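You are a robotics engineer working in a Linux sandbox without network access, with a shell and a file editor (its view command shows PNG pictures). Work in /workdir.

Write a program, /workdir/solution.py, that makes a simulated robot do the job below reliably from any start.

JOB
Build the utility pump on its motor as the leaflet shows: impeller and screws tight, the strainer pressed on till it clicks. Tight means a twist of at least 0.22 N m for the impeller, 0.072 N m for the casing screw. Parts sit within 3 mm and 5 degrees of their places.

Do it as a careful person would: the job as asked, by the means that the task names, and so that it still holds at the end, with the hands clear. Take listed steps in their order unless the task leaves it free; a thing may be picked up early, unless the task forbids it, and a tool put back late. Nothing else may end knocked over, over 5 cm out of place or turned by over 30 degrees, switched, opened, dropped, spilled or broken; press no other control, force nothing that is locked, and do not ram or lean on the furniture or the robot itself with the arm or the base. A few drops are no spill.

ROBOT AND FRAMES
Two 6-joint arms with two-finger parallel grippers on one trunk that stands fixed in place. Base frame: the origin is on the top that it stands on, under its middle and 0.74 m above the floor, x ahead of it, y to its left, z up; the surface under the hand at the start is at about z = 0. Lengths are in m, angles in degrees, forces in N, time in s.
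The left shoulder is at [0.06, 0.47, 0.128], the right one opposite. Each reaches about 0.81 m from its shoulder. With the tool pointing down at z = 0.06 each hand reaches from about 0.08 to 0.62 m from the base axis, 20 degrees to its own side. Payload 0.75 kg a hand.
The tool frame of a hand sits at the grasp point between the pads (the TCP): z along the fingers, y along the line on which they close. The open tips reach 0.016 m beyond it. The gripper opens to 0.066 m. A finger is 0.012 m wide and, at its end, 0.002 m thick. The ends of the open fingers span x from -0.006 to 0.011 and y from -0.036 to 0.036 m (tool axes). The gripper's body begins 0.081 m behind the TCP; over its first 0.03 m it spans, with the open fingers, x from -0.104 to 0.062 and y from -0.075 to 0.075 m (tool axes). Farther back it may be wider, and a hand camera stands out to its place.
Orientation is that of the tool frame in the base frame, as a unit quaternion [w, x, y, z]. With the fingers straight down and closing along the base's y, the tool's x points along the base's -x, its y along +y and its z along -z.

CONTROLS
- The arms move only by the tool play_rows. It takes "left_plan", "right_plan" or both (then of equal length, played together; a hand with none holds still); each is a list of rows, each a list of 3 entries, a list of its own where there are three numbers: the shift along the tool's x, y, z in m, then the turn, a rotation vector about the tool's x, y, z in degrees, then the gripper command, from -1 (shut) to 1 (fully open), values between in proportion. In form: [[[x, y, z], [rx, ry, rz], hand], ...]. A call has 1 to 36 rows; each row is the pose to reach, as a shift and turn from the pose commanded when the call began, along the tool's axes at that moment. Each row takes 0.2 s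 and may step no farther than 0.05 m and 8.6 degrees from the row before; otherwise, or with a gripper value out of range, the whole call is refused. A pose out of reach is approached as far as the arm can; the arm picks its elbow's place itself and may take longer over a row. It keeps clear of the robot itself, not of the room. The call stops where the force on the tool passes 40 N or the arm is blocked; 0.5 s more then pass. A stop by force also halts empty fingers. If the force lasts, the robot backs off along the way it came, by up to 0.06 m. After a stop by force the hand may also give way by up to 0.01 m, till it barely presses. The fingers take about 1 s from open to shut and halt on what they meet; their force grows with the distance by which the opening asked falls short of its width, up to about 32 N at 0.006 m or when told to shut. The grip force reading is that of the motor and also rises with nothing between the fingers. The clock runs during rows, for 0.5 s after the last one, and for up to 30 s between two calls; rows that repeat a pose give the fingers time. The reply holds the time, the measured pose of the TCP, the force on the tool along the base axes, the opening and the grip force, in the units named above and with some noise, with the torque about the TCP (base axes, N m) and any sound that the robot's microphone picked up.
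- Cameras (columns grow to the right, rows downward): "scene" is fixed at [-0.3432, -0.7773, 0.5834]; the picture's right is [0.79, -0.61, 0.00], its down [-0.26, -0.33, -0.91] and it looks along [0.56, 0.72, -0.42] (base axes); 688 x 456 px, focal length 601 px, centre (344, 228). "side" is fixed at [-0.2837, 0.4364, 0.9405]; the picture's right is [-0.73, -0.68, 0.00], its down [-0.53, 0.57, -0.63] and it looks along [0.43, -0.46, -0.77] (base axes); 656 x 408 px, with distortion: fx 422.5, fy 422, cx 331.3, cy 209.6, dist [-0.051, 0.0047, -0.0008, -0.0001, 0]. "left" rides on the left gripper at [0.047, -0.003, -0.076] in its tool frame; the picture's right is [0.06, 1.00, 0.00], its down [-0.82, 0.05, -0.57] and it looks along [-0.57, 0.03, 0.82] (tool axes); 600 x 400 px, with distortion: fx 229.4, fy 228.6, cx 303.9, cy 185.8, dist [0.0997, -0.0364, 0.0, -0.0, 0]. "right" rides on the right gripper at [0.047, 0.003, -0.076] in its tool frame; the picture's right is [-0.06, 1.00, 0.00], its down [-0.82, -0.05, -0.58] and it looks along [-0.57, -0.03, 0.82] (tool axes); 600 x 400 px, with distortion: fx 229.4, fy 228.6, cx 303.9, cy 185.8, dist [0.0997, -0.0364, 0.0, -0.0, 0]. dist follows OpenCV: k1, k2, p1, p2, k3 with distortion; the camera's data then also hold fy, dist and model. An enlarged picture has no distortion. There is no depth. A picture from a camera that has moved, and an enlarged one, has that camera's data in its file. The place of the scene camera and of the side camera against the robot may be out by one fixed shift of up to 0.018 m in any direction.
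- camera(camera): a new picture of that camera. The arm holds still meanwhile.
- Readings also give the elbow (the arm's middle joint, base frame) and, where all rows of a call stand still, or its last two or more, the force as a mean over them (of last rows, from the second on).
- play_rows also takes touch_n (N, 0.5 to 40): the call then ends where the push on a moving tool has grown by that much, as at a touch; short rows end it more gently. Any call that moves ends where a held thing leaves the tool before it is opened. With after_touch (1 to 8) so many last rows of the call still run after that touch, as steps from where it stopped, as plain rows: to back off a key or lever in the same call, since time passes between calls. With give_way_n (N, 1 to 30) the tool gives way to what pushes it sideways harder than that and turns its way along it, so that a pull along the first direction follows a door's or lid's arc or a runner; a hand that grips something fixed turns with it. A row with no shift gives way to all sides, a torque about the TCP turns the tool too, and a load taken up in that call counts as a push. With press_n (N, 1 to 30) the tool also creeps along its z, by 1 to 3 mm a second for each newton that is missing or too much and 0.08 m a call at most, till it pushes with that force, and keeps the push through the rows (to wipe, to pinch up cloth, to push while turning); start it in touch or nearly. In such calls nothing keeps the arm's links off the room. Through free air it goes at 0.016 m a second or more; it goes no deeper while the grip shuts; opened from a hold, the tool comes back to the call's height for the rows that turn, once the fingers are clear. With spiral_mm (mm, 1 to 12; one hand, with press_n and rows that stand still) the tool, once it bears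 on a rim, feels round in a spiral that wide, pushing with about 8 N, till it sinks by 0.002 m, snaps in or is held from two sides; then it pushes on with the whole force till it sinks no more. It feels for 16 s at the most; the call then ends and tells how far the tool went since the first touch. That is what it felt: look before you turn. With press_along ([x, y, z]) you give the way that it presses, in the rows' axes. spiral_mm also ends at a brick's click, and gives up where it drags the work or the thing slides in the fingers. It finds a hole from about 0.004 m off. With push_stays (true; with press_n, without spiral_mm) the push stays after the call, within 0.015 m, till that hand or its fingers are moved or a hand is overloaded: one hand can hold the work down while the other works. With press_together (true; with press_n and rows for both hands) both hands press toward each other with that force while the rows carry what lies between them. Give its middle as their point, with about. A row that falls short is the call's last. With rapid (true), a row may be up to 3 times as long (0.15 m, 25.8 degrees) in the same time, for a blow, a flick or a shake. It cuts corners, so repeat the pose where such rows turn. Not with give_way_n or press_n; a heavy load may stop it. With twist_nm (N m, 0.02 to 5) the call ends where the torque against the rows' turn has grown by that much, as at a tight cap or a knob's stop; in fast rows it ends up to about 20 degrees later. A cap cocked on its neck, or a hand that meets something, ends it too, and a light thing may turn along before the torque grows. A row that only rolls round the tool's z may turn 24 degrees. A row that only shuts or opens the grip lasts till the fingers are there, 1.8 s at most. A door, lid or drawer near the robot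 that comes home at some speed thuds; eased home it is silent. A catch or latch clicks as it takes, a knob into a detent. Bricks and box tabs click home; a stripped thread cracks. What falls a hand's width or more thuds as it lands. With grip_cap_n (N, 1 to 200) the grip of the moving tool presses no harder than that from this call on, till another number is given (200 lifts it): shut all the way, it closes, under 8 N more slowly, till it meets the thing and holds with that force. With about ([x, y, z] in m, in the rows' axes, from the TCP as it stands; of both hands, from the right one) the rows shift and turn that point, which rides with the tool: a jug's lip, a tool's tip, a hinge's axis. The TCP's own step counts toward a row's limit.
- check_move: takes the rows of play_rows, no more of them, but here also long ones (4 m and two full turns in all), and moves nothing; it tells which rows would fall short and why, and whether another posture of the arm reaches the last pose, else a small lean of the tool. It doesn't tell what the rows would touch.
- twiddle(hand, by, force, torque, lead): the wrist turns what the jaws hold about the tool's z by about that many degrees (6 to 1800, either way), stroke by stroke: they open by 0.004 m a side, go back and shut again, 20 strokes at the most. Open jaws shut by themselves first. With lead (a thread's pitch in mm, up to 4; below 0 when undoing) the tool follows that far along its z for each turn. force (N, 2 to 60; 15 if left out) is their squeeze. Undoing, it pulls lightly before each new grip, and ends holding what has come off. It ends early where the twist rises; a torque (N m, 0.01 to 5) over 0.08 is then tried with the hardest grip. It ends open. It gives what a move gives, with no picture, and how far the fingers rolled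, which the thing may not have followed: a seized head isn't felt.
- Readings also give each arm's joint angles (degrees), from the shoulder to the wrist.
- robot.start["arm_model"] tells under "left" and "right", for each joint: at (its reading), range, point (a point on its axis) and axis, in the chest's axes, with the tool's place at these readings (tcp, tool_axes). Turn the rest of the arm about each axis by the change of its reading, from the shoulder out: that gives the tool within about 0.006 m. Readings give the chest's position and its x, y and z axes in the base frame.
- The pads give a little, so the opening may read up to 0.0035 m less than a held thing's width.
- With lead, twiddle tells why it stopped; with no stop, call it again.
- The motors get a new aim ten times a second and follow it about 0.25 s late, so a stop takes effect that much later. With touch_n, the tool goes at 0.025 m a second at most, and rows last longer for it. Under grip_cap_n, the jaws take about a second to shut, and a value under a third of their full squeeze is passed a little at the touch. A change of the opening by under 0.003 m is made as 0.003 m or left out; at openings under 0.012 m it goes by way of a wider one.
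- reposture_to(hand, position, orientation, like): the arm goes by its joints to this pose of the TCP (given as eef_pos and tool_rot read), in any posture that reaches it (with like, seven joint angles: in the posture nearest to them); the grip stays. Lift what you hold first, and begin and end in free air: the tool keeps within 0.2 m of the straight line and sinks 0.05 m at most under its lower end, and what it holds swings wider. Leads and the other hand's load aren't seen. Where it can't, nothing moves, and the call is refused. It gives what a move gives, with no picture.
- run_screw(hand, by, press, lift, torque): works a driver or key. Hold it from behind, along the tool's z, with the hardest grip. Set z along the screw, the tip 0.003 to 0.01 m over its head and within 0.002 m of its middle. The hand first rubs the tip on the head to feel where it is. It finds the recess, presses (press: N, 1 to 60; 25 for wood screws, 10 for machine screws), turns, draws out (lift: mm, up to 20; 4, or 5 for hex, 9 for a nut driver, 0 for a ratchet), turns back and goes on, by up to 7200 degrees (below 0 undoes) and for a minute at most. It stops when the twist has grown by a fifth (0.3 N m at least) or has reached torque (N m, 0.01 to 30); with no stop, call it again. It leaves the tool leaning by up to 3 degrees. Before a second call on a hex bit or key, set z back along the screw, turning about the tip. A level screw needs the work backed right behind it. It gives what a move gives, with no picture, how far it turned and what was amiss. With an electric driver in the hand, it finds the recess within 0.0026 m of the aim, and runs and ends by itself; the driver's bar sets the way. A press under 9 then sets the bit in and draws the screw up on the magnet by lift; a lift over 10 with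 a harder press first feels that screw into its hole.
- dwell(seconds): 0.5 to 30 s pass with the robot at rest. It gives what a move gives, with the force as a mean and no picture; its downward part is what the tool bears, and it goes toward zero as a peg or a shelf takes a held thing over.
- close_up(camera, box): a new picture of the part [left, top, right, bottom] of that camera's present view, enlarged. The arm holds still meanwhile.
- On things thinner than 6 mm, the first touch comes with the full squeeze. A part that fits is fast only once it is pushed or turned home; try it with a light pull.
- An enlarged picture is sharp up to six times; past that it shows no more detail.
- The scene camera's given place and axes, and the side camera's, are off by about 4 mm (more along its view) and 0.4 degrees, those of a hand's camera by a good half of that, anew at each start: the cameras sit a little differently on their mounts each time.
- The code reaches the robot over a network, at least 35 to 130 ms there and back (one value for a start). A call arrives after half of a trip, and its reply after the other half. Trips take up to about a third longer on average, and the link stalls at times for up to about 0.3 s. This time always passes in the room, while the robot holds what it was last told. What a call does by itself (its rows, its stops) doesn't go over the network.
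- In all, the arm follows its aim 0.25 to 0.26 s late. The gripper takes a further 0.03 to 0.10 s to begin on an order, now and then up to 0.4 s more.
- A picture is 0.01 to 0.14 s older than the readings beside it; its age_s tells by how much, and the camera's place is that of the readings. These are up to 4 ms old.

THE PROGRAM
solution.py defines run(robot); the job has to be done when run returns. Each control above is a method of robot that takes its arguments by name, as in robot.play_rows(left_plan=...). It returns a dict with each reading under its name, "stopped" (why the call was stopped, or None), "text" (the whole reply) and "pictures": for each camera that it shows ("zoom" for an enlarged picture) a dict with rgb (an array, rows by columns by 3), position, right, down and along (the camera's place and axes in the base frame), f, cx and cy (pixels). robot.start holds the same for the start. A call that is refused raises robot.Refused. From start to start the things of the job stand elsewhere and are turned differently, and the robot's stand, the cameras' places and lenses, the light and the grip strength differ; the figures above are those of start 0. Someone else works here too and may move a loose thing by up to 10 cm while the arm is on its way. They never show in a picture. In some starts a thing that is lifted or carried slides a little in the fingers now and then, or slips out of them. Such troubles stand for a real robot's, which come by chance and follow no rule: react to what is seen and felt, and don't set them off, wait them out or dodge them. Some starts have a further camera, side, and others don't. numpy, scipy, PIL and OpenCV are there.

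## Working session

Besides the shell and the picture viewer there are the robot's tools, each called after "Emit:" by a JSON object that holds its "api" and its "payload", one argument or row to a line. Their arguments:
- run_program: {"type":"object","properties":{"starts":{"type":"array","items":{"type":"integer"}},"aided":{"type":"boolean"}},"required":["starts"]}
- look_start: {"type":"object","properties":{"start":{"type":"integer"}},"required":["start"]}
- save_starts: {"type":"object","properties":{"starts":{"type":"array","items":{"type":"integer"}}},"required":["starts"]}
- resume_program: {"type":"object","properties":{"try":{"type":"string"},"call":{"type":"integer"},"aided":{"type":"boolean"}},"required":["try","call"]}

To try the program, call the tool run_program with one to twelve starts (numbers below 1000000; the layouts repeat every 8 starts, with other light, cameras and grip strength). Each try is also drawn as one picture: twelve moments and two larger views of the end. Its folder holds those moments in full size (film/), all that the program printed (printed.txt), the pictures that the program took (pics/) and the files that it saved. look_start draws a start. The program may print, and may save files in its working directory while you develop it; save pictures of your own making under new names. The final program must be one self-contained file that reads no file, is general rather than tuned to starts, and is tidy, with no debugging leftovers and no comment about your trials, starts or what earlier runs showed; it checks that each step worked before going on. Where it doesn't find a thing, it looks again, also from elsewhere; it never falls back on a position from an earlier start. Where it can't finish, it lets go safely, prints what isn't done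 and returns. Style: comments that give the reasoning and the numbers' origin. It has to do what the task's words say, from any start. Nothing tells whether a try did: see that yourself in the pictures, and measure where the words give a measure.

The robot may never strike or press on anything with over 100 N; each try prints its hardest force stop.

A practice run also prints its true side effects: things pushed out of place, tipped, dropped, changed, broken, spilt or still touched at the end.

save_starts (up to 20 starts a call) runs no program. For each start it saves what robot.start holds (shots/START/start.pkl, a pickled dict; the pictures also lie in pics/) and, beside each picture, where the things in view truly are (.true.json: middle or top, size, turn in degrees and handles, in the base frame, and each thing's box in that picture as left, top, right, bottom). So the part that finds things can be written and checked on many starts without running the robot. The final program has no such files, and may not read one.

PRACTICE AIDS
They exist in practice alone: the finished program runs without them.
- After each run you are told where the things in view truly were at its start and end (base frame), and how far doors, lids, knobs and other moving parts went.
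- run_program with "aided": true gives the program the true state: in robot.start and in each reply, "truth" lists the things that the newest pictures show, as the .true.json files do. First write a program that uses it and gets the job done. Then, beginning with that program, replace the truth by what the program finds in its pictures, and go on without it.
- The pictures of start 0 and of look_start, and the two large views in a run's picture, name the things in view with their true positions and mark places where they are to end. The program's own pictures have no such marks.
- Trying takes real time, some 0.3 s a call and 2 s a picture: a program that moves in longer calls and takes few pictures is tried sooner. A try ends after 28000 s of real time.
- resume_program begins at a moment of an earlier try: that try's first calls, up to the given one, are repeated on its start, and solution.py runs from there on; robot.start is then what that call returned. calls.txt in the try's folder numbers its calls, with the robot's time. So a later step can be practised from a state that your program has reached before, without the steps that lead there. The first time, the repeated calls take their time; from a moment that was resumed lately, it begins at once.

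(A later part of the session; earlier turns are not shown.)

```bash
cd /workdir; cat src/e_cell.py src/d_parts.py
```

```text
from d_parts import *  # BUILD-DROP


# ---------------------------------------------------------------------------------------
# The work place: what is where, and how to get about in it
# ---------------------------------------------------------------------------------------

BENCH_LOW, BENCH_HIGH = (-0.22, -0.62), (0.5, 0.62)  # a little more than the arms reach
# An outline in the right place has 0.5 to 0.9 of its length on edges, a wrong one under 0.3.
FAIR, SURE = 0.35, 0.5


class NoWay(Trouble):
    """An arm has not moved, as it would not have got there."""


def upright(place):
    return shift(*place[:3, 3]) @ turn_z(bearing(place[:3, 0]))


def apart(place, other):
    return float(np.linalg.norm((place - other)[:2, 3]))


def hand_points(opening):
    """Points on the hand's hull in the tool's frame. The body is the box that the robot's
    description gives; the fingers are (z, least x, most x, y beyond the pad)."""
    points = [(x, side * (opening / MM / 2 + y), z) for side in (1, -1)
              for z, low, high, out in ((16, -1, 9, 2), (-10, -11, 14, 14), (-30, -19, 17, 38), (-55, -25, 20, 42))
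              for x in (low, high) for y in (0, out)]
    points += [(x, y, z) for x in np.linspace(-104, 62, 9) for y in np.linspace(-75, 75, 9) for z in (-81, -130)]
    return np.array(points) * MM


def candidates(overhead, part, keep=3):
    """Where a picture, turned to look straight down, has the part's outline and colour."""
    eye, height = overhead.frame[:3, 3], part.rests + part.top
    guesses = [inverse(overhead.frame) @ shift(*eye[:2], height) @ turn_z(turn) for turn in part.turns]
    found = []
    for value, guess, ray in slide_search(overhead, part.outline, guesses, np.inf, keep=12):
        place = overhead.frame @ pose(guess[:3, :3], ray * (eye[2] - height)) @ shift(z=-part.top)
        if value > 0.12 and part.looks_right(overhead, place):
            if all(apart(place, other) > part.radius for other in found):
                found.append(place)
    return found[:keep]


def fit_motor(picture, guess):
    """Fits the motor from a poor guess: first its round body, then the turn of its ears."""
    seen = locate(picture, MOTOR_BODY, nearer_and_farther(picture, guess, 0.08), 0.04, leeway(20, 20, 5), level=False)
    return locate(picture, MOTOR.shape, [best_turn(picture, MOTOR.key, seen.place)], 0, leeway(20, 20, 5, 3))


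class Cell:
    """Only one arm works at a time; the other is parked at its side of the bench."""

    def __init__(self, robot):
        self.calibration = Calibration()
        self.arms = [Arm(robot, name, self.calibration) for name in ("left", "right")]
        self.places = {}  # where each thing on the bench was last seen
        self.misses = []  # (part, place) where a close look showed nothing of it
        self.built = []  # (part, its pose in the motor's frame)

    @property
    def motor(self):
        return self.calibration.motor()

    # ----- getting about

    def obstacles(self, without=()):
        """What stands on the bench, as upright boxes with round corners:
        (place, half its length and width, the corners' radius, its top)."""
        rows = []
        for part, place in self.places.items():
            if part is MOTOR:
                # The jig's plate and blocks, the flange with its spigot, the shaft and the ears.
                rows += [(self.motor, (0.086, 0.091), 0, 0.014), (self.motor, 0, 0.076, 0.055),
                         (self.motor, 0, MOTOR.radius, 0.11), (self.motor, 0, 0.02, MOTOR.rests + MOTOR.height)]
                rows += [(self.motor @ shift(*ear * MM), 0, 0.009, MOTOR.rests) for ear in EARS]
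                rows += [(self.motor, 0, built.bulk, MOTOR.rests + at[2, 3] + built.height) for built, at in self.built]
            elif part is HOLDER and part not in without:
                rows += [(place, (0.063, 0.02), 0, part.height), (place, (0.04, 0), 0.01, SCREW.rests + SCREW.height)]
            elif part not in without:
                rows.append((place, 0, part.bulk, part.rests + part.height))
        return rows

    def clearance(self, arm, poses, opening=None, without=()):
        """The least distance from the hand and its load to anything on the bench."""
        points = hand_points(arm.opening if opening is None else opening)
        if arm.load:
            radius = 3 * MM if arm.load.part.stands_in else arm.load.part.bulk  # a shank's, or the whole part's
            foot = [polar(radius, degrees) for degrees in range(0, 360, 20)]
            points = np.r_[points, carry(arm.load.held, foot + [np.zeros(3)])]
        points, least = np.concatenate([carry(place, points) for place in poses]), 1.0
        for place, half, radius, top in self.obstacles(without):
            beyond = np.maximum(np.abs(carry(inverse(upright(place)), points)[:, :2]) - half, 0)
            least = min(least, np.maximum(np.linalg.norm(beyond, axis=1) - radius, points[:, 2] - top).min())
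        return least

    def route(self, arm, goal, below):
        """The lowest way to a pose, straight or up, across and down, that keeps 15 mm from
        everything (or as much as its ends do). The robot must not meet itself on it, nor on
        a way `below` its end."""
        start = arm.tool
        first, last = (min(self.clearance(arm, [end]) - 2 * MM, 15 * MM) for end in (start, goal))

        def lifted(end, height):
            return arm.within_reach(shift(z=max(0, height - end[2, 3])) @ end)

        def ways():
            yield [(goal, max(first, last))]
            for height in np.arange(min(start[2, 3], goal[2, 3]) + 0.02, 0.33, 0.025):
                yield [(lifted(start, height), first), (lifted(goal, height), 15 * MM), (goal, last)]
            # The mast stands at the origin, so a detour ahead of it may be the only way.
            for ahead in (0.16, 0.24):
                corner = arm.within_reach(pose(goal[:3, :3], (ahead, (start[1, 3] + goal[1, 3]) / 2, 0.24)))
                yield [(lifted(start, 0.24), first), (corner, 15 * MM), (lifted(goal, 0.24), 15 * MM), (goal, last)]

        clear, toward_mast = 0, unit(goal[:3, 3] * (-1, -1, 0)) * 12 * MM  # a landing swerves that much
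        for way in ways():
            path = [arm.joints]
            for corner, needed in way:
                leg = arm.line(corner, path[-1])
                if leg is None or self.clearance(arm, [arm.tool_at(joints) for joints in leg]) < needed:
                    break
                path += leg
            else:
                clear += 1  # low ways that differ by a little would all meet the robot alike
                onward = [path[-1]]
                for step in (-UP * below, -UP * below + toward_mast, toward_mast):
                    onward += arm.line(shift(*step) @ goal, onward[-1]) or []
                if (clear % 3 == 1 or len(way) > 3) and arm.would_reach(path[1:] + onward):
                    return path[1:]
        return None

    def go(self, arm, goals, opening=None, below=0.0):
        """Goes to the first of several poses that it can get to."""
        if arm.adrift:
            arm.anchor()
        for goal in goals:
            if arm.room(goal) > 1 and self.clearance(arm, [goal], opening) > 4 * MM:
                path = self.route(arm, goal, below)
                if path:
                    return arm.follow(path, opening)
        raise NoWay(f"the {arm.name} arm finds no clear way")

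    def park(self, arm):
        """Out of the other arm's way, and higher than anything on the bench."""
        spot = hand_pose((0.26, 0.42 * arm.side, 0.28), 0)
        if apart(arm.tool, spot) > 0.03 or arm.tool[2, 3] < 0.25:
            self.go(arm, [spot])

    def travel(self, arm, goals, opening=None, below=0.0):
        for other in self.arms:
            if other is not arm:
                self.park(other)
        self.go(arm, goals, opening, below)

    def look_at(self, arm, point, distance, turn=0.0, lean=0.0):
        """Takes the open hand to where its camera has a clear view of a point."""
        heading = arm.outward(point) + turn
        self.travel(arm, [arm.view(point, distance, heading, lean + more) for more in (0, 10, 20, 30)], OPENING)

    def nearest_first(self, place):
        return sorted(self.arms, key=lambda arm: apart(place, shift(*arm.chain.shoulder)))

    # ----- calibrating

    def read_fingers(self, arm):
        """Measures how the camera sits on the hand from where the finger tips show."""
        picture = arm.snap((carry(arm.tool, (0, 0, 5 * MM)), 0.065))
        picture.masked[:] = 0
        seen = locate(picture, finger_shape(arm.opening), nearer_and_farther(picture, arm.tool, 0.1),
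                      8 * MM, leeway(4, 4, 0.3, 0.3), level=False)
        seen.place = inverse(picture.frame) @ seen.place
        floor = np.r_[[0.3 * MM] * 3, np.radians([1.0] * 3)]
        return seen.score > SURE and self.calibration.update(
            lambda values: inverse(arm.errors(values)[2]), seen, arm.first, floor)

    def screens(self, arm):
        """What may hide other things from a hand's camera: the parts built on, and its load."""
        built = [(part.shape, self.motor @ place) for part, place in self.built]
        return built + ([(arm.load.part.shape, arm.tool @ arm.load.held)] if arm.load else [])

    def take_in(self, arm, picture, seen):
        """Corrects the calibration by a fit of the motor, if enough of that shows."""
        if seen.score < 0.4 or seen.count < 100:
            return False
        seen.place = inverse(picture.frame) @ seen.place
        self.calibration.loosen(arm.first, 0.05)
        return self.calibration.update(
            lambda values: inverse(arm.camera_at(arm.joints, values)) @ self.calibration.motor(values),
            seen, arm.first, np.r_[[0.15 * MM] * 3, np.radians([0.35, 0.35, 0.15])])

    def read_motor(self, arm):
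        """Keeps the calibration true in the posture that an arm has at the motor."""
        picture = arm.snap((self.motor[:3, 3], 0.125))
        return self.take_in(arm, picture, locate(picture, MOTOR.shape, [self.motor], 8 * MM, leeway(4, 4, 1, 1.5),
                                                 self.screens(arm), level=False))

    def find_motor(self, arm):
        """Looks along the middle of the bench until the motor shows with all its ears."""
        for x, y in ((0.16, 0.05), (0.24, 0.1), (0.14, -0.06), (0.14, 0.18), (0.28, -0.04)):
            target = np.array([x, y, MOTOR.rests])
            self.look_at(arm, target, 0.29)
            for rough in candidates(arm.snap().overhead(1 * MM, BENCH_LOW, BENCH_HIGH), MOTOR, 2):
                if apart(rough, shift(*target)) > 0.2:
                    continue
                self.look_at(arm, rough[:3, 3], 0.28)
                seen = fit_motor(arm.snap((rough[:3, 3], 0.17)), rough)
                if seen.score > 0.45:
                    self.calibration.place_motor(shift(z=MOTOR.rests - seen.place[2, 3]) @ seen.place)
                    self.places[MOTOR] = self.motor
                    return
        raise Trouble("the motor is nowhere to be seen")

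    def calibrate(self, arm):
        """Views the motor from postures unlike enough to tell the joints' errors apart.

        One false fit at the outset would make the true ones after it look false. If
        several are turned down, it therefore starts afresh, with the views that follow.
        """
        views = ((0.26, 0, 0), (0.24, -60, 0), (0.2, -30, 20), (0.24, 0, 30), (0.2, 30, 20),
                 (0.24, 60, 0), (0.18, 0, 5), (0.24, 30, 0), (0.24, -30, 0), (0.28, 0, 15))
        outset = self.calibration.values.copy(), self.calibration.doubt.copy()
        good, bad = 0, 0
        for distance, turn, lean in views * 3:
            try:
                self.look_at(arm, self.motor[:3, 3], distance, turn, lean)
            except NoWay:
                continue
            if good < 3:
                picture = arm.snap((self.motor[:3, 3], 0.16))
                taken = self.take_in(arm, picture, fit_motor(picture, self.motor))
            else:
                taken = self.read_motor(arm)
            good, bad = good + taken, bad + (not taken)
            if good == 7:
                log(arm.name, "errors", self.calibration.values[arm.first:arm.first + 18] * np.r_[[1e3] * 3, [57.3] * 9, [1e3] * 3, [57.3] * 3], "motor", self.calibration.values[36:] * [1e3, 1e3, 1e3, 57.3])  # BUILD-DROP
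                return
            if bad > max(good, 1):
                log("calibration starts afresh")  # BUILD-DROP
                self.calibration.values, self.calibration.doubt = (each.copy() for each in outset)
                good, bad = 0, 0
        raise Trouble(f"the {arm.name} hand's camera can't make out the motor")

    # ----- finding the parts

    def identify(self, arm, part, rough):
        """Fits a part in a close picture of a rough place; the wrong colour halves its score."""
        picture = arm.snap(*part.spots(rough, 0.03))
        guesses = [rough @ turn_z(turn) for turn in part.turns]
        if part is GASKET:  # someone may have moved it from its rails to the bench
            guesses.append(shift(z=-part.rests) @ rough)
        screens = [(part.stands_in.shape, shift(*rough[:2, 3]))] if part.stands_in else []
        spread = leeway(5, 3, 1.5 if part.stands_in else 0.5, 4)
        seen = locate(picture, part.shape, guesses, 0.02, spread, screens)
        if part.key:
            seen = locate(picture, part.shape, [best_turn(picture, part.key, seen.place)], 0, spread)
        seen.score *= 1.0 if part.looks_right(picture, seen.place) else 0.5
        log("identify", part.name, "%.2f" % seen.score, seen.count, seen.place[:3, 3] / MM, "%.0f" % bearing(seen.place[:3, 0]))  # BUILD-DROP
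        return seen

    def viewpoints(self, near):
        """Hand poses to search from. The fingers leave a strip clear in the picture, 0.17 m
        deep on the bench, so the hands look inward from steps of a little less than that."""
        if near is not None:
            for distance, turn in ((0.32, 0), (0.3, 60), (0.3, -60)):
                arm = self.nearest_first(near)[0]
                heading = arm.outward(near[:3, 3]) + turn
                yield arm, [arm.view(near[:3, 3], distance, heading, lean) for lean in (0, 15, 30)]
        for strips in (((0.17, 0.1), (0.17, 0.24), (0.2, 0.38), (0.25, 0.5)),
                       ((0.26, 0.44), (0.24, 0.31), (0.1, 0.17), (0.26, 0.03), (0.27, 0.6))):
            for arm in self.arms:
                for x, y in strips:
                    yield arm, [hand_pose((x, y * arm.side, z), -90 * arm.side, lean)
                                for z, lean in ((0.29, 0), (0.26, 0), (0.29, 15))]

    def search(self, parts, near=None):
        """Looks over the bench, first `near` a place, till it is sure of each part. Larger
        parts should come first, as smaller ones can be mistaken for a piece of them."""
        scores = dict.fromkeys(parts, FAIR)
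        for arm, goals in self.viewpoints(near):
            wanted = [part for part in parts if scores[part] < SURE]
            if not wanted:
                break
            try:
                self.travel(arm, goals, OPENING)
            except NoWay:
                continue
            overhead = arm.snap().overhead(1 * MM, BENCH_LOW, BENCH_HIGH)
            for part in wanted:
                for rough in candidates(overhead, part):
                    if scores[part] >= SURE or any(apart(rough, place) < min(other.radius, 0.03) + part.radius
                                                   for other, place in self.places.items()
                                                   if other not in (part, part.stands_in, SCREW)):
                        continue
                    seen = self.identify(arm, part, rough)
                    seen.score -= 0.15 * sum(apart(seen.place, place) < 0.02 for missed, place in self.misses if missed is part)
                    if seen.score > scores[part]:
                        scores[part], self.places[part] = seen.score, seen.place
from c_arm import *  # BUILD-DROP


# ---------------------------------------------------------------------------------------
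# The parts, in mm. Their sizes were measured by fitting these shapes to close pictures
# taken from several sides. Each frame has its origin in the middle of the part's foot.
# ---------------------------------------------------------------------------------------

class Part:
    """A thing on the bench: how to know it, and how much room it takes.

    outline, top  its edges as they show from straight above, and their height
    face, tint    a ring (radius, z) on it, and a test of that ring's colour against the bench's
    turns         the turns worth trying, for a part that isn't round
    key           edges that tell the turn of a part that is nearly round
    rests         how high its foot stands above the bench
    stands_in     what holds it upright there
    bulk          the radius that takes in all that sticks out of it
    view          spots on its axis, as (z, size), that a picture of it has to take in
    """

    def __init__(self, name, shape, radius, height, outline=None, top=None, face=(0, 0), tint=None,
                 turns=(0,), key=None, rests=0, stands_in=None, bulk=None, view=None):
        self.name, self.shape, self.outline, self.tint = name, shape, outline, tint
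        self.turns, self.key, self.stands_in = turns, key, stands_in
        self.radius, self.height, self.rests = radius * MM, height * MM, rests * MM
        self.top, self.bulk = (top or height) * MM, (bulk or radius) * MM
        self.view = np.array(view or [(height / 2, 2.4 * radius + 13)]) * MM
        self.face = np.array([polar(face[0], degrees, face[1]) for degrees in range(0, 360, 10)]) * MM
        self.around = np.array([polar(radius * 1.2 + 12, degrees, -rests) for degrees in range(0, 360, 10)]) * MM

    def spots(self, place, more=0.0):
        return [(carry(place, UP * z), size + more) for z, size in self.view]

    def looks_right(self, picture, place):
        """Tests how much brighter, redder and yellower than the bench it is, in log units."""
        own, bench = picture.colour(place, self.face), picture.colour(place, self.around)
        if own is None or bench is None:
            return False
        red, green, blue = own - bench
        return self.tint is None or self.tint(green, red - green, green - blue)


def round_shape(circles, tubes=(), sides=()):
    """A shape about one axis, from (z, radius), (inner, outer, bottom, top) and (radius, bottom, top)."""
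    return Shape(tubes=[(0, 0, *row) for row in tubes], circles=[(0, 0, *row) for row in circles],
                 sides=[(0, 0, *row) for row in sides])


def rings(*radii):
    return round_shape([(0, radius) for radius in radii])


def block_shape(length, width, top):
    corners = [(length / 2 * a, width / 2 * b) for a, b in ((1, 1), (-1, 1), (-1, -1), (1, -1))]
    rims = [((*corners[i - 1], z), (*corners[i], z)) for i in range(4) for z in (0, top)]
    return Shape(boxes=[(-length / 2, length / 2, -width / 2, width / 2, 0, top)],
                 lines=rims + [((*corner, 0), (*corner, top)) for corner in corners])


def vanes(z):
    """The top edges of the impeller's eight vanes, from their bearings at six radii."""
    radii = (10.2, 13.25, 16.3, 19.35, 22.4, 26.5)
    edges = ((12.2, 19.6, 27.7, 36.2, 44.9, 56.7), (-6.8, 5.0, 15.9, 26.3, 36.5, 49.9))
    return Shape(lines=[[polar(radii[i], edge[i] + turn, z) for i in (piece, piece + 1)]
                        for turn in range(0, 360, 45) for edge in edges for piece in range(5)])


def handle_ring(z, half):
    """A section of the driver's handle: a superellipse of power 2.7, a little wider along y."""
    turns = np.radians(np.arange(7.5, 370, 15))
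    circle = np.c_[np.cos(turns), np.sin(turns)]
    points = np.c_[half * np.sign(circle) * np.abs(circle) ** (2 / 2.71) * (0.939, 1), z + 0 * turns]
    return Shape(lines=np.stack([points[:-1], points[1:]], 1))


def is_black(bright, red, yellow):
    return bright < -0.3 and abs(red) < 0.25


# The motor's origin is on top of its flange, with x toward the back ear. The ears aren't
# evenly spaced, so the casing fits in one way only.
EARS = [polar(60, degrees)[:2] for degrees in (0, 125, -125)]
MOTOR_EARS = Shape(tubes=[(*ear, 0, 7.1, -14, 0) for ear in EARS] + [(0, 0, 0, 54.5, -14.2, 0)],
                   circles=[(*ear, z, r) for ear in EARS for z, r in ((-0.1, 7.1), (-0.6, 2.7))],
                   sides=[(*ear, 7.1, -14, 0) for ear in EARS])
MOTOR_BODY = round_shape(
    [(0, 54.45), (-14.2, 54.45), (8.95, 39.35), (8.95, 41.4), (27.5, 3), (1.9, 15.35), (1.9, 12.05)],
    [(39.35, 43.5, 0, 6), (39.35, 41.4, 0, 8.95), (0, 4, 0, 27.5), (12.05, 15.35, 0, 1.9), (0, 54.5, -14.2, 0)],
    [(4, 1, 20), (54.45, -14.2, 0)])
MOTOR = Part("motor", MOTOR_BODY + MOTOR_EARS, 54.5, 27.5, rings(54.5, 40.4), 4, (28, 0), key=MOTOR_EARS, rests=100)

SEAT = Part("seal seat", round_shape([(10, 10.83), (10, 5.33), (9.2, 4.5), (0.3, 11)],
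                                     [(4.5, 11, 0, 9.2), (5.33, 10.83, 0, 10)], [(11, 1, 9)]),
            11, 10, rings(11, 5), face=(8, 10), tint=lambda bright, red, yellow: bright > 0.1 and abs(red) < 0.2)

SEAL = Part("shaft seal", round_shape([(11, 9.39), (11, 5.22), (10.2, 4.38), (8.5, 9.5), (0.3, 9.5)],
                                      [(4.38, 9.5, 0, 10.2), (5.22, 9.39, 0, 11)], [(9.5, 1, 10)]),
            9.5, 11, rings(9.5), face=(7.3, 11), tint=is_black)

IMPELLER = Part("impeller", vanes(10.85) + round_shape([(0, 28), (1.75, 28), (11.25, 7.5), (11.25, 4.3)],
                                                       [(0, 28, 0, 1.75), (4.3, 7.5, 0, 11.7), (22, 23, 0, 8)]),
                28, 12, vanes(0), 10.85, (17, 6), lambda bright, red, yellow: yellow > 0.05 and red < 0.25,
                turns=range(0, 45, 5), view=[(6, 72)])

# The gasket is round, so its turn is taken to be that of the two rails that it lies on.
RAILS = Shape(lines=[((-54.6, y, 0), (54.6, y, 0)) for y in (-29.7, -22, 22, 29.7)])
GASKET = Part("gasket", round_shape([(z, r) for z in (0, 3.6) for r in (43.4, 49)], [(43.4, 49, 0, 3.6)]),
              49, 3.6, rings(43.4, 49), 3, (46.2, 3), lambda bright, red, yellow: red > 0.3, key=RAILS, rests=14)

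CASING_EARS = Shape(tubes=[(*ear, 0, 7.4, 0, 35.2) for ear in EARS] + [(0, 0, 0, 50, 0, 35.6)],
                    circles=[(*ear, z, r) for ear in EARS for z, r in ((35.2, 7.4), (35.2, 2.84), (0, 7.4))],
                    sides=[(*ear, 7.4, 0, 35.2) for ear in EARS])
OUTLET = Shape(tubes=[(*polar(r, -55)[:2], 0, 14, 6, 33) for r in (52, 62, 72)])
CASING = Part("casing", CASING_EARS + OUTLET + round_shape(
    [(35.3, 50), (0, 50), (49.5, 13.9), (49.5, 18.8), (35.7, 18.8)], [(13.9, 18.8, 35.6, 49.5)],
    [(50, 0, 35.6), (18.8, 35.6, 49.5)]),
    50, 50, rings(50), 35.6, (35, 35.6), is_black, key=CASING_EARS, bulk=80, view=[(28, 140)])
# The top of one of the casing's ears, with the chamfer that leads into its hole.
EAR_TOP = round_shape([(0, 7.5), (0, 3.8), (-0.9, 2.88)], [(3.8, 7.5, -50, 0), (2.88, 7.5, -50, -0.9)], [(7.5, -30, 0)])

STRAINER = Part("strainer", round_shape([(0, 26), (24, 25.1), (22.5, 26), (7, 26)],
                                        [(0, 26, 0, 22.5), (0, 25.1, 0, 24)], [(26, 0, 22.5)]),
                26, 24, rings(25.5), face=(15, 24), tint=lambda bright, red, yellow: max(abs(red), abs(yellow)) < 0.15)

HOLDER_HOLES = (-40, 0, 40)
HOLDER = Part("screw holder", block_shape(125, 40, 24) + Shape(circles=[(x, 0, 24, 3) for x in HOLDER_HOLES]),
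              62, 24, block_shape(125, 40, 0.01), face=(14, 24), tint=lambda bright, red, yellow: abs(red) < 0.2,
              turns=range(0, 180, 5), view=[(24, 130)])
SHANK = 45 * MM
# Only its tip's short edge tells which way a screw leans from the camera, so that counts six times.
SCREW = Part("screw", round_shape([(45, 4.5), (47.8, 4.5), (49.1, 3.6), (49.1, 2.88)] + [(0.3, 2.53)] * 6,
                                  [(0, 2.53, 0, 45), (0, 4.5, 45, 47.8), (0, 3.6, 47.8, 49.1)],
                                  [(2.53, 1, 45), (4.5, 45, 47.8)]),
             4.5, 49.1, rests=4, stands_in=HOLDER, view=[(0, 20), (47, 16)])

STAND = Part("driver's stand", block_shape(60, 60, 36) + round_shape([(36, 3.74)]), 42, 36, block_shape(60, 60, 0.01),
             face=(20, 36), tint=lambda bright, red, yellow: abs(red) < 0.2, turns=range(0, 90, 5), view=[(36, 85)])
# The driver's handle shows where its colours meet and at its collar. Its bit is a
# four-pointed star whose blades lie square to the handle's flats.
STAR = [polar(1.0 if corner % 2 else 2.65, 45 * corner, 1.3) for corner in range(9)]
DRIVER = Part("screwdriver", handle_ring(89.25, 16.83) + handle_ring(57.1, 13.15) + handle_ring(48.07, 14.02)
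              + Shape(lines=list(zip(STAR, STAR[1:])))
              + round_shape([(15.4, 3)], [(0, 15.6, 70, 88), (0, 14.5, 89.5, 93), (0, 11, 93, 97), (0, 13.6, 63, 70),
                                          (0, 12, 50, 63), (0, 13, 46.5, 47.5), (0, 2.9, 12, 44)], [(3, 4, 42)]),
              17, 99, handle_ring(0, 17), 90, (8, 96), lambda bright, red, yellow: yellow > 0.45,
              turns=range(0, 180, 10), rests=5, stands_in=STAND, view=[(42, 65)])
```

```bash
cd /workdir; cat src/a_geom.py src/b_vision.py
```

```text
from functools import partial

import cv2
import numpy as np
from scipy.spatial.transform import Rotation

MM = 0.001
UP = np.array([0.0, 0.0, 1.0])


# ---------------------------------------------------------------------------------------
# Poses are 4 x 4 matrices, lengths are in m and angles in degrees unless said otherwise.
# ---------------------------------------------------------------------------------------

def pose(rotation=None, position=(0, 0, 0)):
    result = np.eye(4)
    if rotation is not None:
        result[:3, :3] = rotation
    result[:3, 3] = position
    return result


def shift(x=0.0, y=0.0, z=0.0):
    return pose(None, (x, y, z))


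def spin(vector):
    """The rotation matrix of a rotation vector in radians."""
    return cv2.Rodrigues(np.asarray(vector, float))[0]


def spin_vector(rotation):
    return Rotation.from_matrix(rotation).as_rotvec()


def turn_z(degrees):
    return pose(spin(UP * np.radians(degrees)))


def inverse(frame):
    return pose(frame[:3, :3].T, -frame[:3, :3].T @ frame[:3, 3])


def carry(frame, points):
    return np.asarray(points) @ frame[:3, :3].T + frame[:3, 3]


def nudge(frame, step):
    """The frame shifted by step[:3] and turned by step[3:] (radians), in its own axes."""
    return frame @ pose(spin(step[3:]), step[:3])


def gap(frame, other):
    """The step with which nudge() takes frame to other."""
    between = inverse(frame) @ other
    return np.r_[between[:3, 3], spin_vector(between[:3, :3])]


def unit(vector):
    return vector / np.linalg.norm(vector, axis=-1, keepdims=True)


def wrap(degrees, period=360.0):
    return (degrees + period / 2) % period - period / 2


def bearing(vector):
    return float(np.degrees(np.arctan2(vector[1], vector[0])))


def angle_between(a, b):
    return float(np.degrees(np.arctan2(np.linalg.norm(np.cross(a, b)), np.dot(a, b))))


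def swing(a, b):
    """The smallest rotation that takes direction a to direction b."""
    axis = np.cross(a, b)
    return spin(axis / max(np.linalg.norm(axis), 1e-12) * np.radians(angle_between(a, b)))


def polar(radius, degrees, z=0.0):
    angle = np.radians(degrees)
    return np.array([radius * np.cos(angle), radius * np.sin(angle), z])
from a_geom import *  # BUILD-DROP
from a_log import log, remarks, keep_picture, keep_move, show, log_screws  # BUILD-DROP


# ---------------------------------------------------------------------------------------
# Seeing: the outline of a part of known shape is laid over the edges in a picture.
# Edges, unlike colours, stay where they are when the light changes.
# ---------------------------------------------------------------------------------------

class Shape:
    """What a part looks like, in mm in its own frame (z up its axis).

    tubes   (x, y, inner radius, outer radius, bottom, top): solids that hide edges
    boxes   (x0, x1, y0, y1, z0, z1): likewise
    circles (x, y, z, radius) and lines (from, to): edges that show
    sides   (x, y, radius, bottom, top): round walls, whose outline moves with the eye
    """

    def __init__(self, tubes=(), boxes=(), circles=(), lines=(), sides=()):
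        self.tubes = np.reshape(tubes, (-1, 6)) * MM
        self.boxes = np.reshape(boxes, (-1, 3, 2)) * MM
        self.circles = np.reshape(circles, (-1, 4)) * MM
        self.lines = np.reshape(lines, (-1, 2, 3)) * MM
        self.sides = np.reshape(sides, (-1, 5)) * MM

    def __add__(self, other):
        both = Shape()
        for name, rows in vars(self).items():
            setattr(both, name, np.concatenate([rows, getattr(other, name)]))
        return both

    def hides(self, points, eye):
        """Which points are hidden from the eye. Solids shrink by 0.15 mm, or each would
        hide its own edges."""
        slack = 0.15 * MM
        ray = eye - points
        ray[np.abs(ray) < 1e-9] = 1e-9
        hidden = np.zeros(len(points), bool)
        flat = np.sum(ray[:, :2] ** 2, 1)
        for x, y, inner, outer, bottom, top in self.tubes:
            ends = (np.array([[bottom + slack], [top - slack]]) - points[:, 2]) / ray[:, 2]
            first, last = np.maximum(ends.min(0), 0), np.minimum(ends.max(0), 1)
            start = points[:, :2] - (x, y)
            nearest = np.clip(-np.sum(start * ray[:, :2], 1) / flat, first, last)
            out = [np.hypot(*(start + t[:, None] * ray[:, :2]).T) for t in (first, last, nearest)]
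            hidden |= ((first < last) & (out[2] < outer - slack)
                       & (np.maximum(out[0], out[1]) > inner + slack))
        for box in self.boxes:
            ends = ((box + (slack, -slack))[None] - points[:, :, None]) / ray[:, :, None]
            hidden |= np.maximum(ends.min(2).max(1), 0) < np.minimum(ends.max(2).min(1), 1)
        return hidden

    def edges(self, eye, spacing):
        """Points on the edges that the eye sees, with their directions."""
        points, ways = [], []
        for x, y, z, radius in self.circles:
            angle = np.linspace(0, 2 * np.pi, max(12, int(2 * np.pi * radius / spacing)), False)
            cos, sin = np.cos(angle), np.sin(angle)
            points.append(np.c_[x + radius * cos, y + radius * sin, z + 0 * cos])
            ways.append(np.c_[-sin, cos, 0 * cos])
        lines = list(self.lines)
        for x, y, radius, bottom, top in self.sides:
            toward = eye[:2] - (x, y)
            half = np.degrees(np.arccos(min(1, radius / max(np.linalg.norm(toward), 1e-9))))
            for side in (-half, half):
                foot = polar(radius, bearing(toward) + side) + (x, y, 0)
                lines.append((foot + bottom * UP, foot + top * UP))
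        for start, end in lines:
            count = max(1, int(np.linalg.norm(end - start) / spacing))
            points.append(start + np.outer((np.arange(count) + 0.5) / count, end - start))
            ways.append(np.tile(unit(end - start), (count, 1)))
        points, ways = np.concatenate(points), np.concatenate(ways)
        seen = ~self.hides(points, eye)
        return points[seen], ways[seen]


class Picture:
    """An undistorted picture. `frame` is the camera's pose (x right, y down, z ahead)."""

    def __init__(self, data):
        self.rgb = np.asarray(data["rgb"])
        self.f, self.centre = data["f"], np.array([data["cx"], data["cy"]]) - 0.5
        axes = np.column_stack([data["right"], data["down"], data["along"]])
        self.frame = pose(Rotation.from_matrix(axes).as_matrix(), data["position"])
        self.size = np.array(self.rgb.shape[1::-1])
        self.masked = np.zeros(self.rgb.shape[:2], np.uint8)
        # On a log scale an edge between two blacks counts like one between two whites.
        self.tone = np.log(self.rgb.astype(np.float32) + 20)
        self._slopes = {}

    def pixel(self, points):
        """Where points given in the camera's frame show."""
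        return self.centre + self.f * points[..., :2] / np.maximum(points[..., 2:], 1e-6)

    def ray(self, pixels):
        flat = (np.asarray(pixels, float) - self.centre) / self.f
        return np.concatenate([flat, np.ones_like(flat[..., :1])], -1)

    def shows(self, pixels, border=3):
        inside = np.all((pixels > border) & (pixels < self.size - 1 - border), -1)
        column, row = np.clip(np.rint(pixels), 0, self.size - 1).astype(int).T
        return inside & (self.masked[row, column] == 0)

    def slopes(self, blur):
        """The tone's gradients along columns and rows, and the level that grain gives them."""
        if blur not in self._slopes:
            soft = cv2.GaussianBlur(self.tone, (0, 0), blur)
            along = [cv2.Scharr(soft, -1, *way, scale=1 / 32) for way in ((1, 0), (0, 1))]
            power = np.mean(along[0][::3, ::3] ** 2 + along[1][::3, ::3] ** 2, -1)
            grain = np.sqrt(np.median(np.append(power[self.masked[::3, ::3] == 0], 0)))
            self._slopes[blur] = (*along, float(grain) + 0.001 / blur)
        return self._slopes[blur]

    def edge_field(self, blur):
        """Per pixel, an edge's direction as a doubled angle, of length 1 where it is clear."""
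        dx, dy, grain = self.slopes(blur)
        xx, yy, xy = np.mean(dx * dx, -1), np.mean(dy * dy, -1), np.mean(dx * dy, -1)
        field = np.dstack([xx - yy, 2 * xy]) / (xx + yy + (3 * grain) ** 2)[..., None]
        field[self.masked > 0] = 0
        return field

    def overhead(self, scale, low, high):
        """The bench between two corners as the same eye would see it looking straight down."""
        eye = self.frame[:3, 3]
        low, high = np.maximum(low, eye[:2] - 1.2 * eye[2]), np.minimum(high, eye[:2] + 1.2 * eye[2])
        columns, rows = ((np.array(high) - low) / scale).astype(int)
        axes = np.diag([1.0, -1.0, -1.0])
        f, cx, cy = eye[2] / scale, (eye[0] - low[0]) / scale, (high[1] - eye[1]) / scale
        own = np.array([[self.f, 0, self.centre[0]], [0, self.f, self.centre[1]], [0, 0, 1]])
        back = own @ self.frame[:3, :3].T @ axes @ np.array([[1, 0, 0.5 - cx], [0, 1, 0.5 - cy], [0, 0, f]])
        flags = cv2.INTER_LINEAR | cv2.WARP_INVERSE_MAP
        rgb = cv2.warpPerspective(self.rgb, back, (columns, rows), flags=flags, borderMode=cv2.BORDER_REPLICATE)
        result = Picture(dict(rgb=rgb, f=f, cx=cx, cy=cy, position=eye, right=axes[0], down=axes[1], along=axes[2]))
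        result.masked = cv2.warpPerspective(self.masked, back, (columns, rows), flags=flags, borderValue=1)
        result.masked[np.tensordot(back[2, :2], np.indices((rows, columns))[::-1], 1) + back[2, 2] <= 0] = 1
        return result

    def colour(self, place, points):
        """The median log colour at some points of a place, or None if few of them show."""
        pixels = self.pixel(carry(inverse(self.frame) @ place, points))
        columns, rows = np.rint(pixels[self.shows(pixels)]).astype(int).T
        return np.median(self.tone[rows, columns], 0) if len(rows) > len(points) / 4 else None

    def outline(self, shape, place, screens=(), anywhere=False):
        """Points 3 pixels apart on the edges of a shape at `place` (in the camera's frame),
        but for those behind screens, which are (shape, place) pairs."""
        distance = max(np.linalg.norm(place[:3, 3]), 0.08)
        points, ways = shape.edges(inverse(place)[:3, 3], 3 * distance / self.f)
        here = carry(place, points)
        pixels = self.pixel(here)
        along = self.pixel(here + 1e-5 * ways @ place[:3, :3].T) - pixels
        keep = (here[:, 2] > 0.02) & (anywhere | self.shows(pixels)) & (np.linalg.norm(along, axis=1) > 1e-9)
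        for screen, at in screens:
            keep &= ~screen.hides(carry(inverse(at), here), inverse(at)[:3, 3])
        normals = unit(along[keep])[:, ::-1] * (1, -1)
        return points[keep], pixels[keep], normals

    def across(self, pixels, normals, reach, blur):
        """For each outline point, how far along its normal the likeliest edge lies, and
        how clear that is (0 to 1)."""
        dx, dy, grain = self.slopes(blur)
        steps = np.arange(-np.ceil(reach) - 1, np.ceil(reach) + 1.1, 0.5, dtype=np.float32)
        grid = (pixels[:, None] + steps[:, None] * normals[:, None]).astype(np.float32)
        gx, gy = (cv2.remap(d, grid[..., 0], grid[..., 1], cv2.INTER_CUBIC) for d in (dx, dy))
        nx, ny = normals[:, 0, None, None], normals[:, 1, None, None]
        power = np.mean((gx * nx + gy * ny) ** 2, -1)
        skew = np.mean((gx * ny - gy * nx) ** 2, -1)
        clear = (power / (power + 6 * skew + (3 * grain) ** 2))[:, 1:-1]
        before, at, after = (np.sqrt(power[:, i:len(steps) - 2 + i]) for i in range(3))
        merit = ((at >= before) & (at > after)) * clear * at ** 0.3
        best = np.argmax(merit * np.exp(-(steps[1:-1] / reach) ** 2), 1)
        pick = np.arange(len(pixels)), best
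        bend = np.maximum(2 * at[pick] - before[pick] - after[pick], 1e-9)
        offsets = steps[1:-1][best] + np.clip(0.25 * (after[pick] - before[pick]) / bend, -0.5, 0.5)
        return offsets, clear[pick] * (merit[pick] > 0)


class Fit:
    """A shape's place, the share of its outline that lies on edges, and how many points."""

    def __init__(self, place, score, count, weight=None):
        self.place, self.score, self.count, self.weight = place, score, count, weight

    def merit(self):
        """A fit doesn't get better by hiding part of its outline."""
        return self.score * np.sqrt(self.count)


def fit(picture, shape, place, spread, screens=()):
    """Draws a shape's outline onto the nearest edges by Gauss-Newton steps.

    spread: how far the shape may be from the given place, along and about its own axes
    (m, degrees); it holds what the picture leaves open, such as a ring's turn.
    """
    expected = place
    stiffness = np.diag(1 / np.r_[spread[:3], np.radians(spread[3:])] ** 2)
    score, count, weight = 0.0, 0, stiffness
    for reach in (10, 7, 5, 3, 2, 1.5, 1.5):  # in pixels
        points, pixels, normals = picture.outline(shape, place, screens)
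        count = len(points)
        if count < 8:
            return Fit(place, 0.0, count, stiffness)
        offsets, clear = picture.across(pixels, normals, reach, 1.0 if reach < 5 else 1.6)
        targets = np.sum(pixels * normals, 1) + offsets
        for _ in range(3):
            here = carry(place, points)
            misses = targets - np.sum(picture.pixel(here) * normals, 1)
            push = np.c_[normals, -np.sum(normals * here[:, :2], 1) / here[:, 2]]
            push = push * (picture.f / here[:, 2:]) @ place[:3, :3]
            rows = np.c_[push, np.cross(points, push)]
            # Neighbouring points err together, so each counts as good to 1.5 px only.
            trust = clear * np.maximum(0, 1 - (misses / reach) ** 2) ** 2 / max(1.5, reach / 2) ** 2
            weight = rows.T @ (rows * trust[:, None]) + stiffness
            pull = rows.T @ (trust * misses) + stiffness @ gap(place, expected)
            place = nudge(place, np.linalg.solve(weight, pull))
        score = float(np.mean(clear * np.exp(-(misses / 1.0) ** 2)))
    return Fit(place, score, count, weight)


def slide_search(picture, shape, guesses, reach, screens=(), keep=4, blur=1.6):
    """Slides the outline of each guessed place over the picture by up to `reach` (m). Gives
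    the best matches as (share of the outline on edges, the guess, the ray to its origin)."""
    depth = np.linalg.norm(guesses[0][:3, 3])
    span = int(min(reach * picture.f / depth, picture.size.max()) / 2) + 1
    field = cv2.GaussianBlur(picture.edge_field(blur), (0, 0), 1.2)[::2, ::2]
    height, width = field.shape[:2]
    found = []
    for place in guesses:
        _, pixels, normals = picture.outline(shape, place, screens, anywhere=reach > 1)
        if len(pixels) < 8:
            continue
        cells = np.rint(pixels / 2).astype(int)
        low, size = cells.min(0), np.ptp(cells, axis=0) + 1
        stencil = np.zeros((*size[::-1], 2), np.float32)
        np.add.at(stencil, tuple((cells - low).T[::-1]),
                  np.c_[normals[:, 0] ** 2 - normals[:, 1] ** 2, 2 * normals.prod(1)])
        padded = np.pad(field, ((size[1], size[1]), (size[0], size[0]), (0, 0)))
        first = np.maximum(low - span, -size) if reach < 1 else -size
        last = np.minimum(low + span, (width, height)) if reach < 1 else np.array([width, height])
        window = padded[first[1] + size[1]:last[1] + 2 * size[1], first[0] + size[0]:last[0] + 2 * size[0]]
        match = cv2.matchTemplate(window, stencil, cv2.TM_CCORR) / (len(pixels) + 10)
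        for _ in range(2 if len(guesses) > 1 else keep):
            _, value, _, at = cv2.minMaxLoc(match)
            found.append((value, place, picture.ray(picture.pixel(place[:3, 3]) + 2 * (at + first - low))))
            cv2.circle(match, at, 3 if reach < 1 else int(size.min() / 3) + 2, -1.0, -1)
    found.sort(key=lambda entry: -entry[0])
    return found[:keep]


def leeway(sideways, up, tilt, turn=0.1):
    """A spread for fit(), from mm and degrees."""
    return sideways * MM, sideways * MM, up * MM, tilt, tilt, turn


def locate(picture, shape, guesses, reach, spread, screens=(), level=True):
    """The best fit of a shape within `reach` of some guessed places, all in the base frame.

    With `level`, a match that lies to one side stays at the height of its guess. With a
    reach of 0, the first guess is only refined.
    """
    eye = inverse(picture.frame)
    starts, screens = [eye @ guess for guess in guesses], [(screen, eye @ at) for screen, at in screens]
    best = fit(picture, shape, starts[0], spread, screens)
    for _, place, ray in slide_search(picture, shape, starts, reach, screens, 4, 2.0) if reach else ():
        axis = place[:3, 2] if level else unit(place[:3, 3])
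        moved = pose(place[:3, :3], ray * (place[:3, 3] @ axis) / (ray @ axis))
        best = max(best, fit(picture, shape, moved, spread, screens), key=Fit.merit)
    show(picture, [(shape, best.place, screens)], "%.2f %d" % (best.score, best.count))  # BUILD-DROP
    best.place = picture.frame @ best.place
    log("    locate %.2f %d" % (best.score, best.count), gap(guesses[0], best.place)[:3] / MM, np.degrees(gap(guesses[0], best.place)[3:]))  # BUILD-DROP
    return best


def nearer_and_farther(picture, place, share):
    """A place at several distances along the camera's line of sight, 2 % apart."""
    sight = place[:3, 3] - picture.frame[:3, 3]
    return [shift(*sight * more) @ place for more in sorted(np.arange(-share, share + 0.01, 0.02), key=abs)]


def best_turn(picture, shape, place):
    """Turns a shape about its axis to where most of its outline lies on edges. Two of three
    ears match at a wrong turn too, so the likeliest few are fitted and compared."""
    field = cv2.GaussianBlur(picture.edge_field(1.2), (0, 0), 1.5)
    sums = []
    for turn in range(360):
        _, pixels, normals = picture.outline(shape, inverse(picture.frame) @ place @ turn_z(turn))
        columns, rows = np.rint(pixels).astype(int).T
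        doubled = np.c_[normals[:, 0] ** 2 - normals[:, 1] ** 2, 2 * normals.prod(1)]
        sums.append(np.sum(field[rows, columns] * doubled) / (len(pixels) + 20))
    peaks = [turn for turn in np.argsort(sums)[::-1] if sums[turn] >= np.take(sums, turn + np.arange(-6, 7), mode="wrap").max()]
    return max((locate(picture, shape, [place @ turn_z(turn)], 0, leeway(0.2, 0.2, 0.1, 2)) for turn in peaks[:5]),
               key=Fit.merit).place
```

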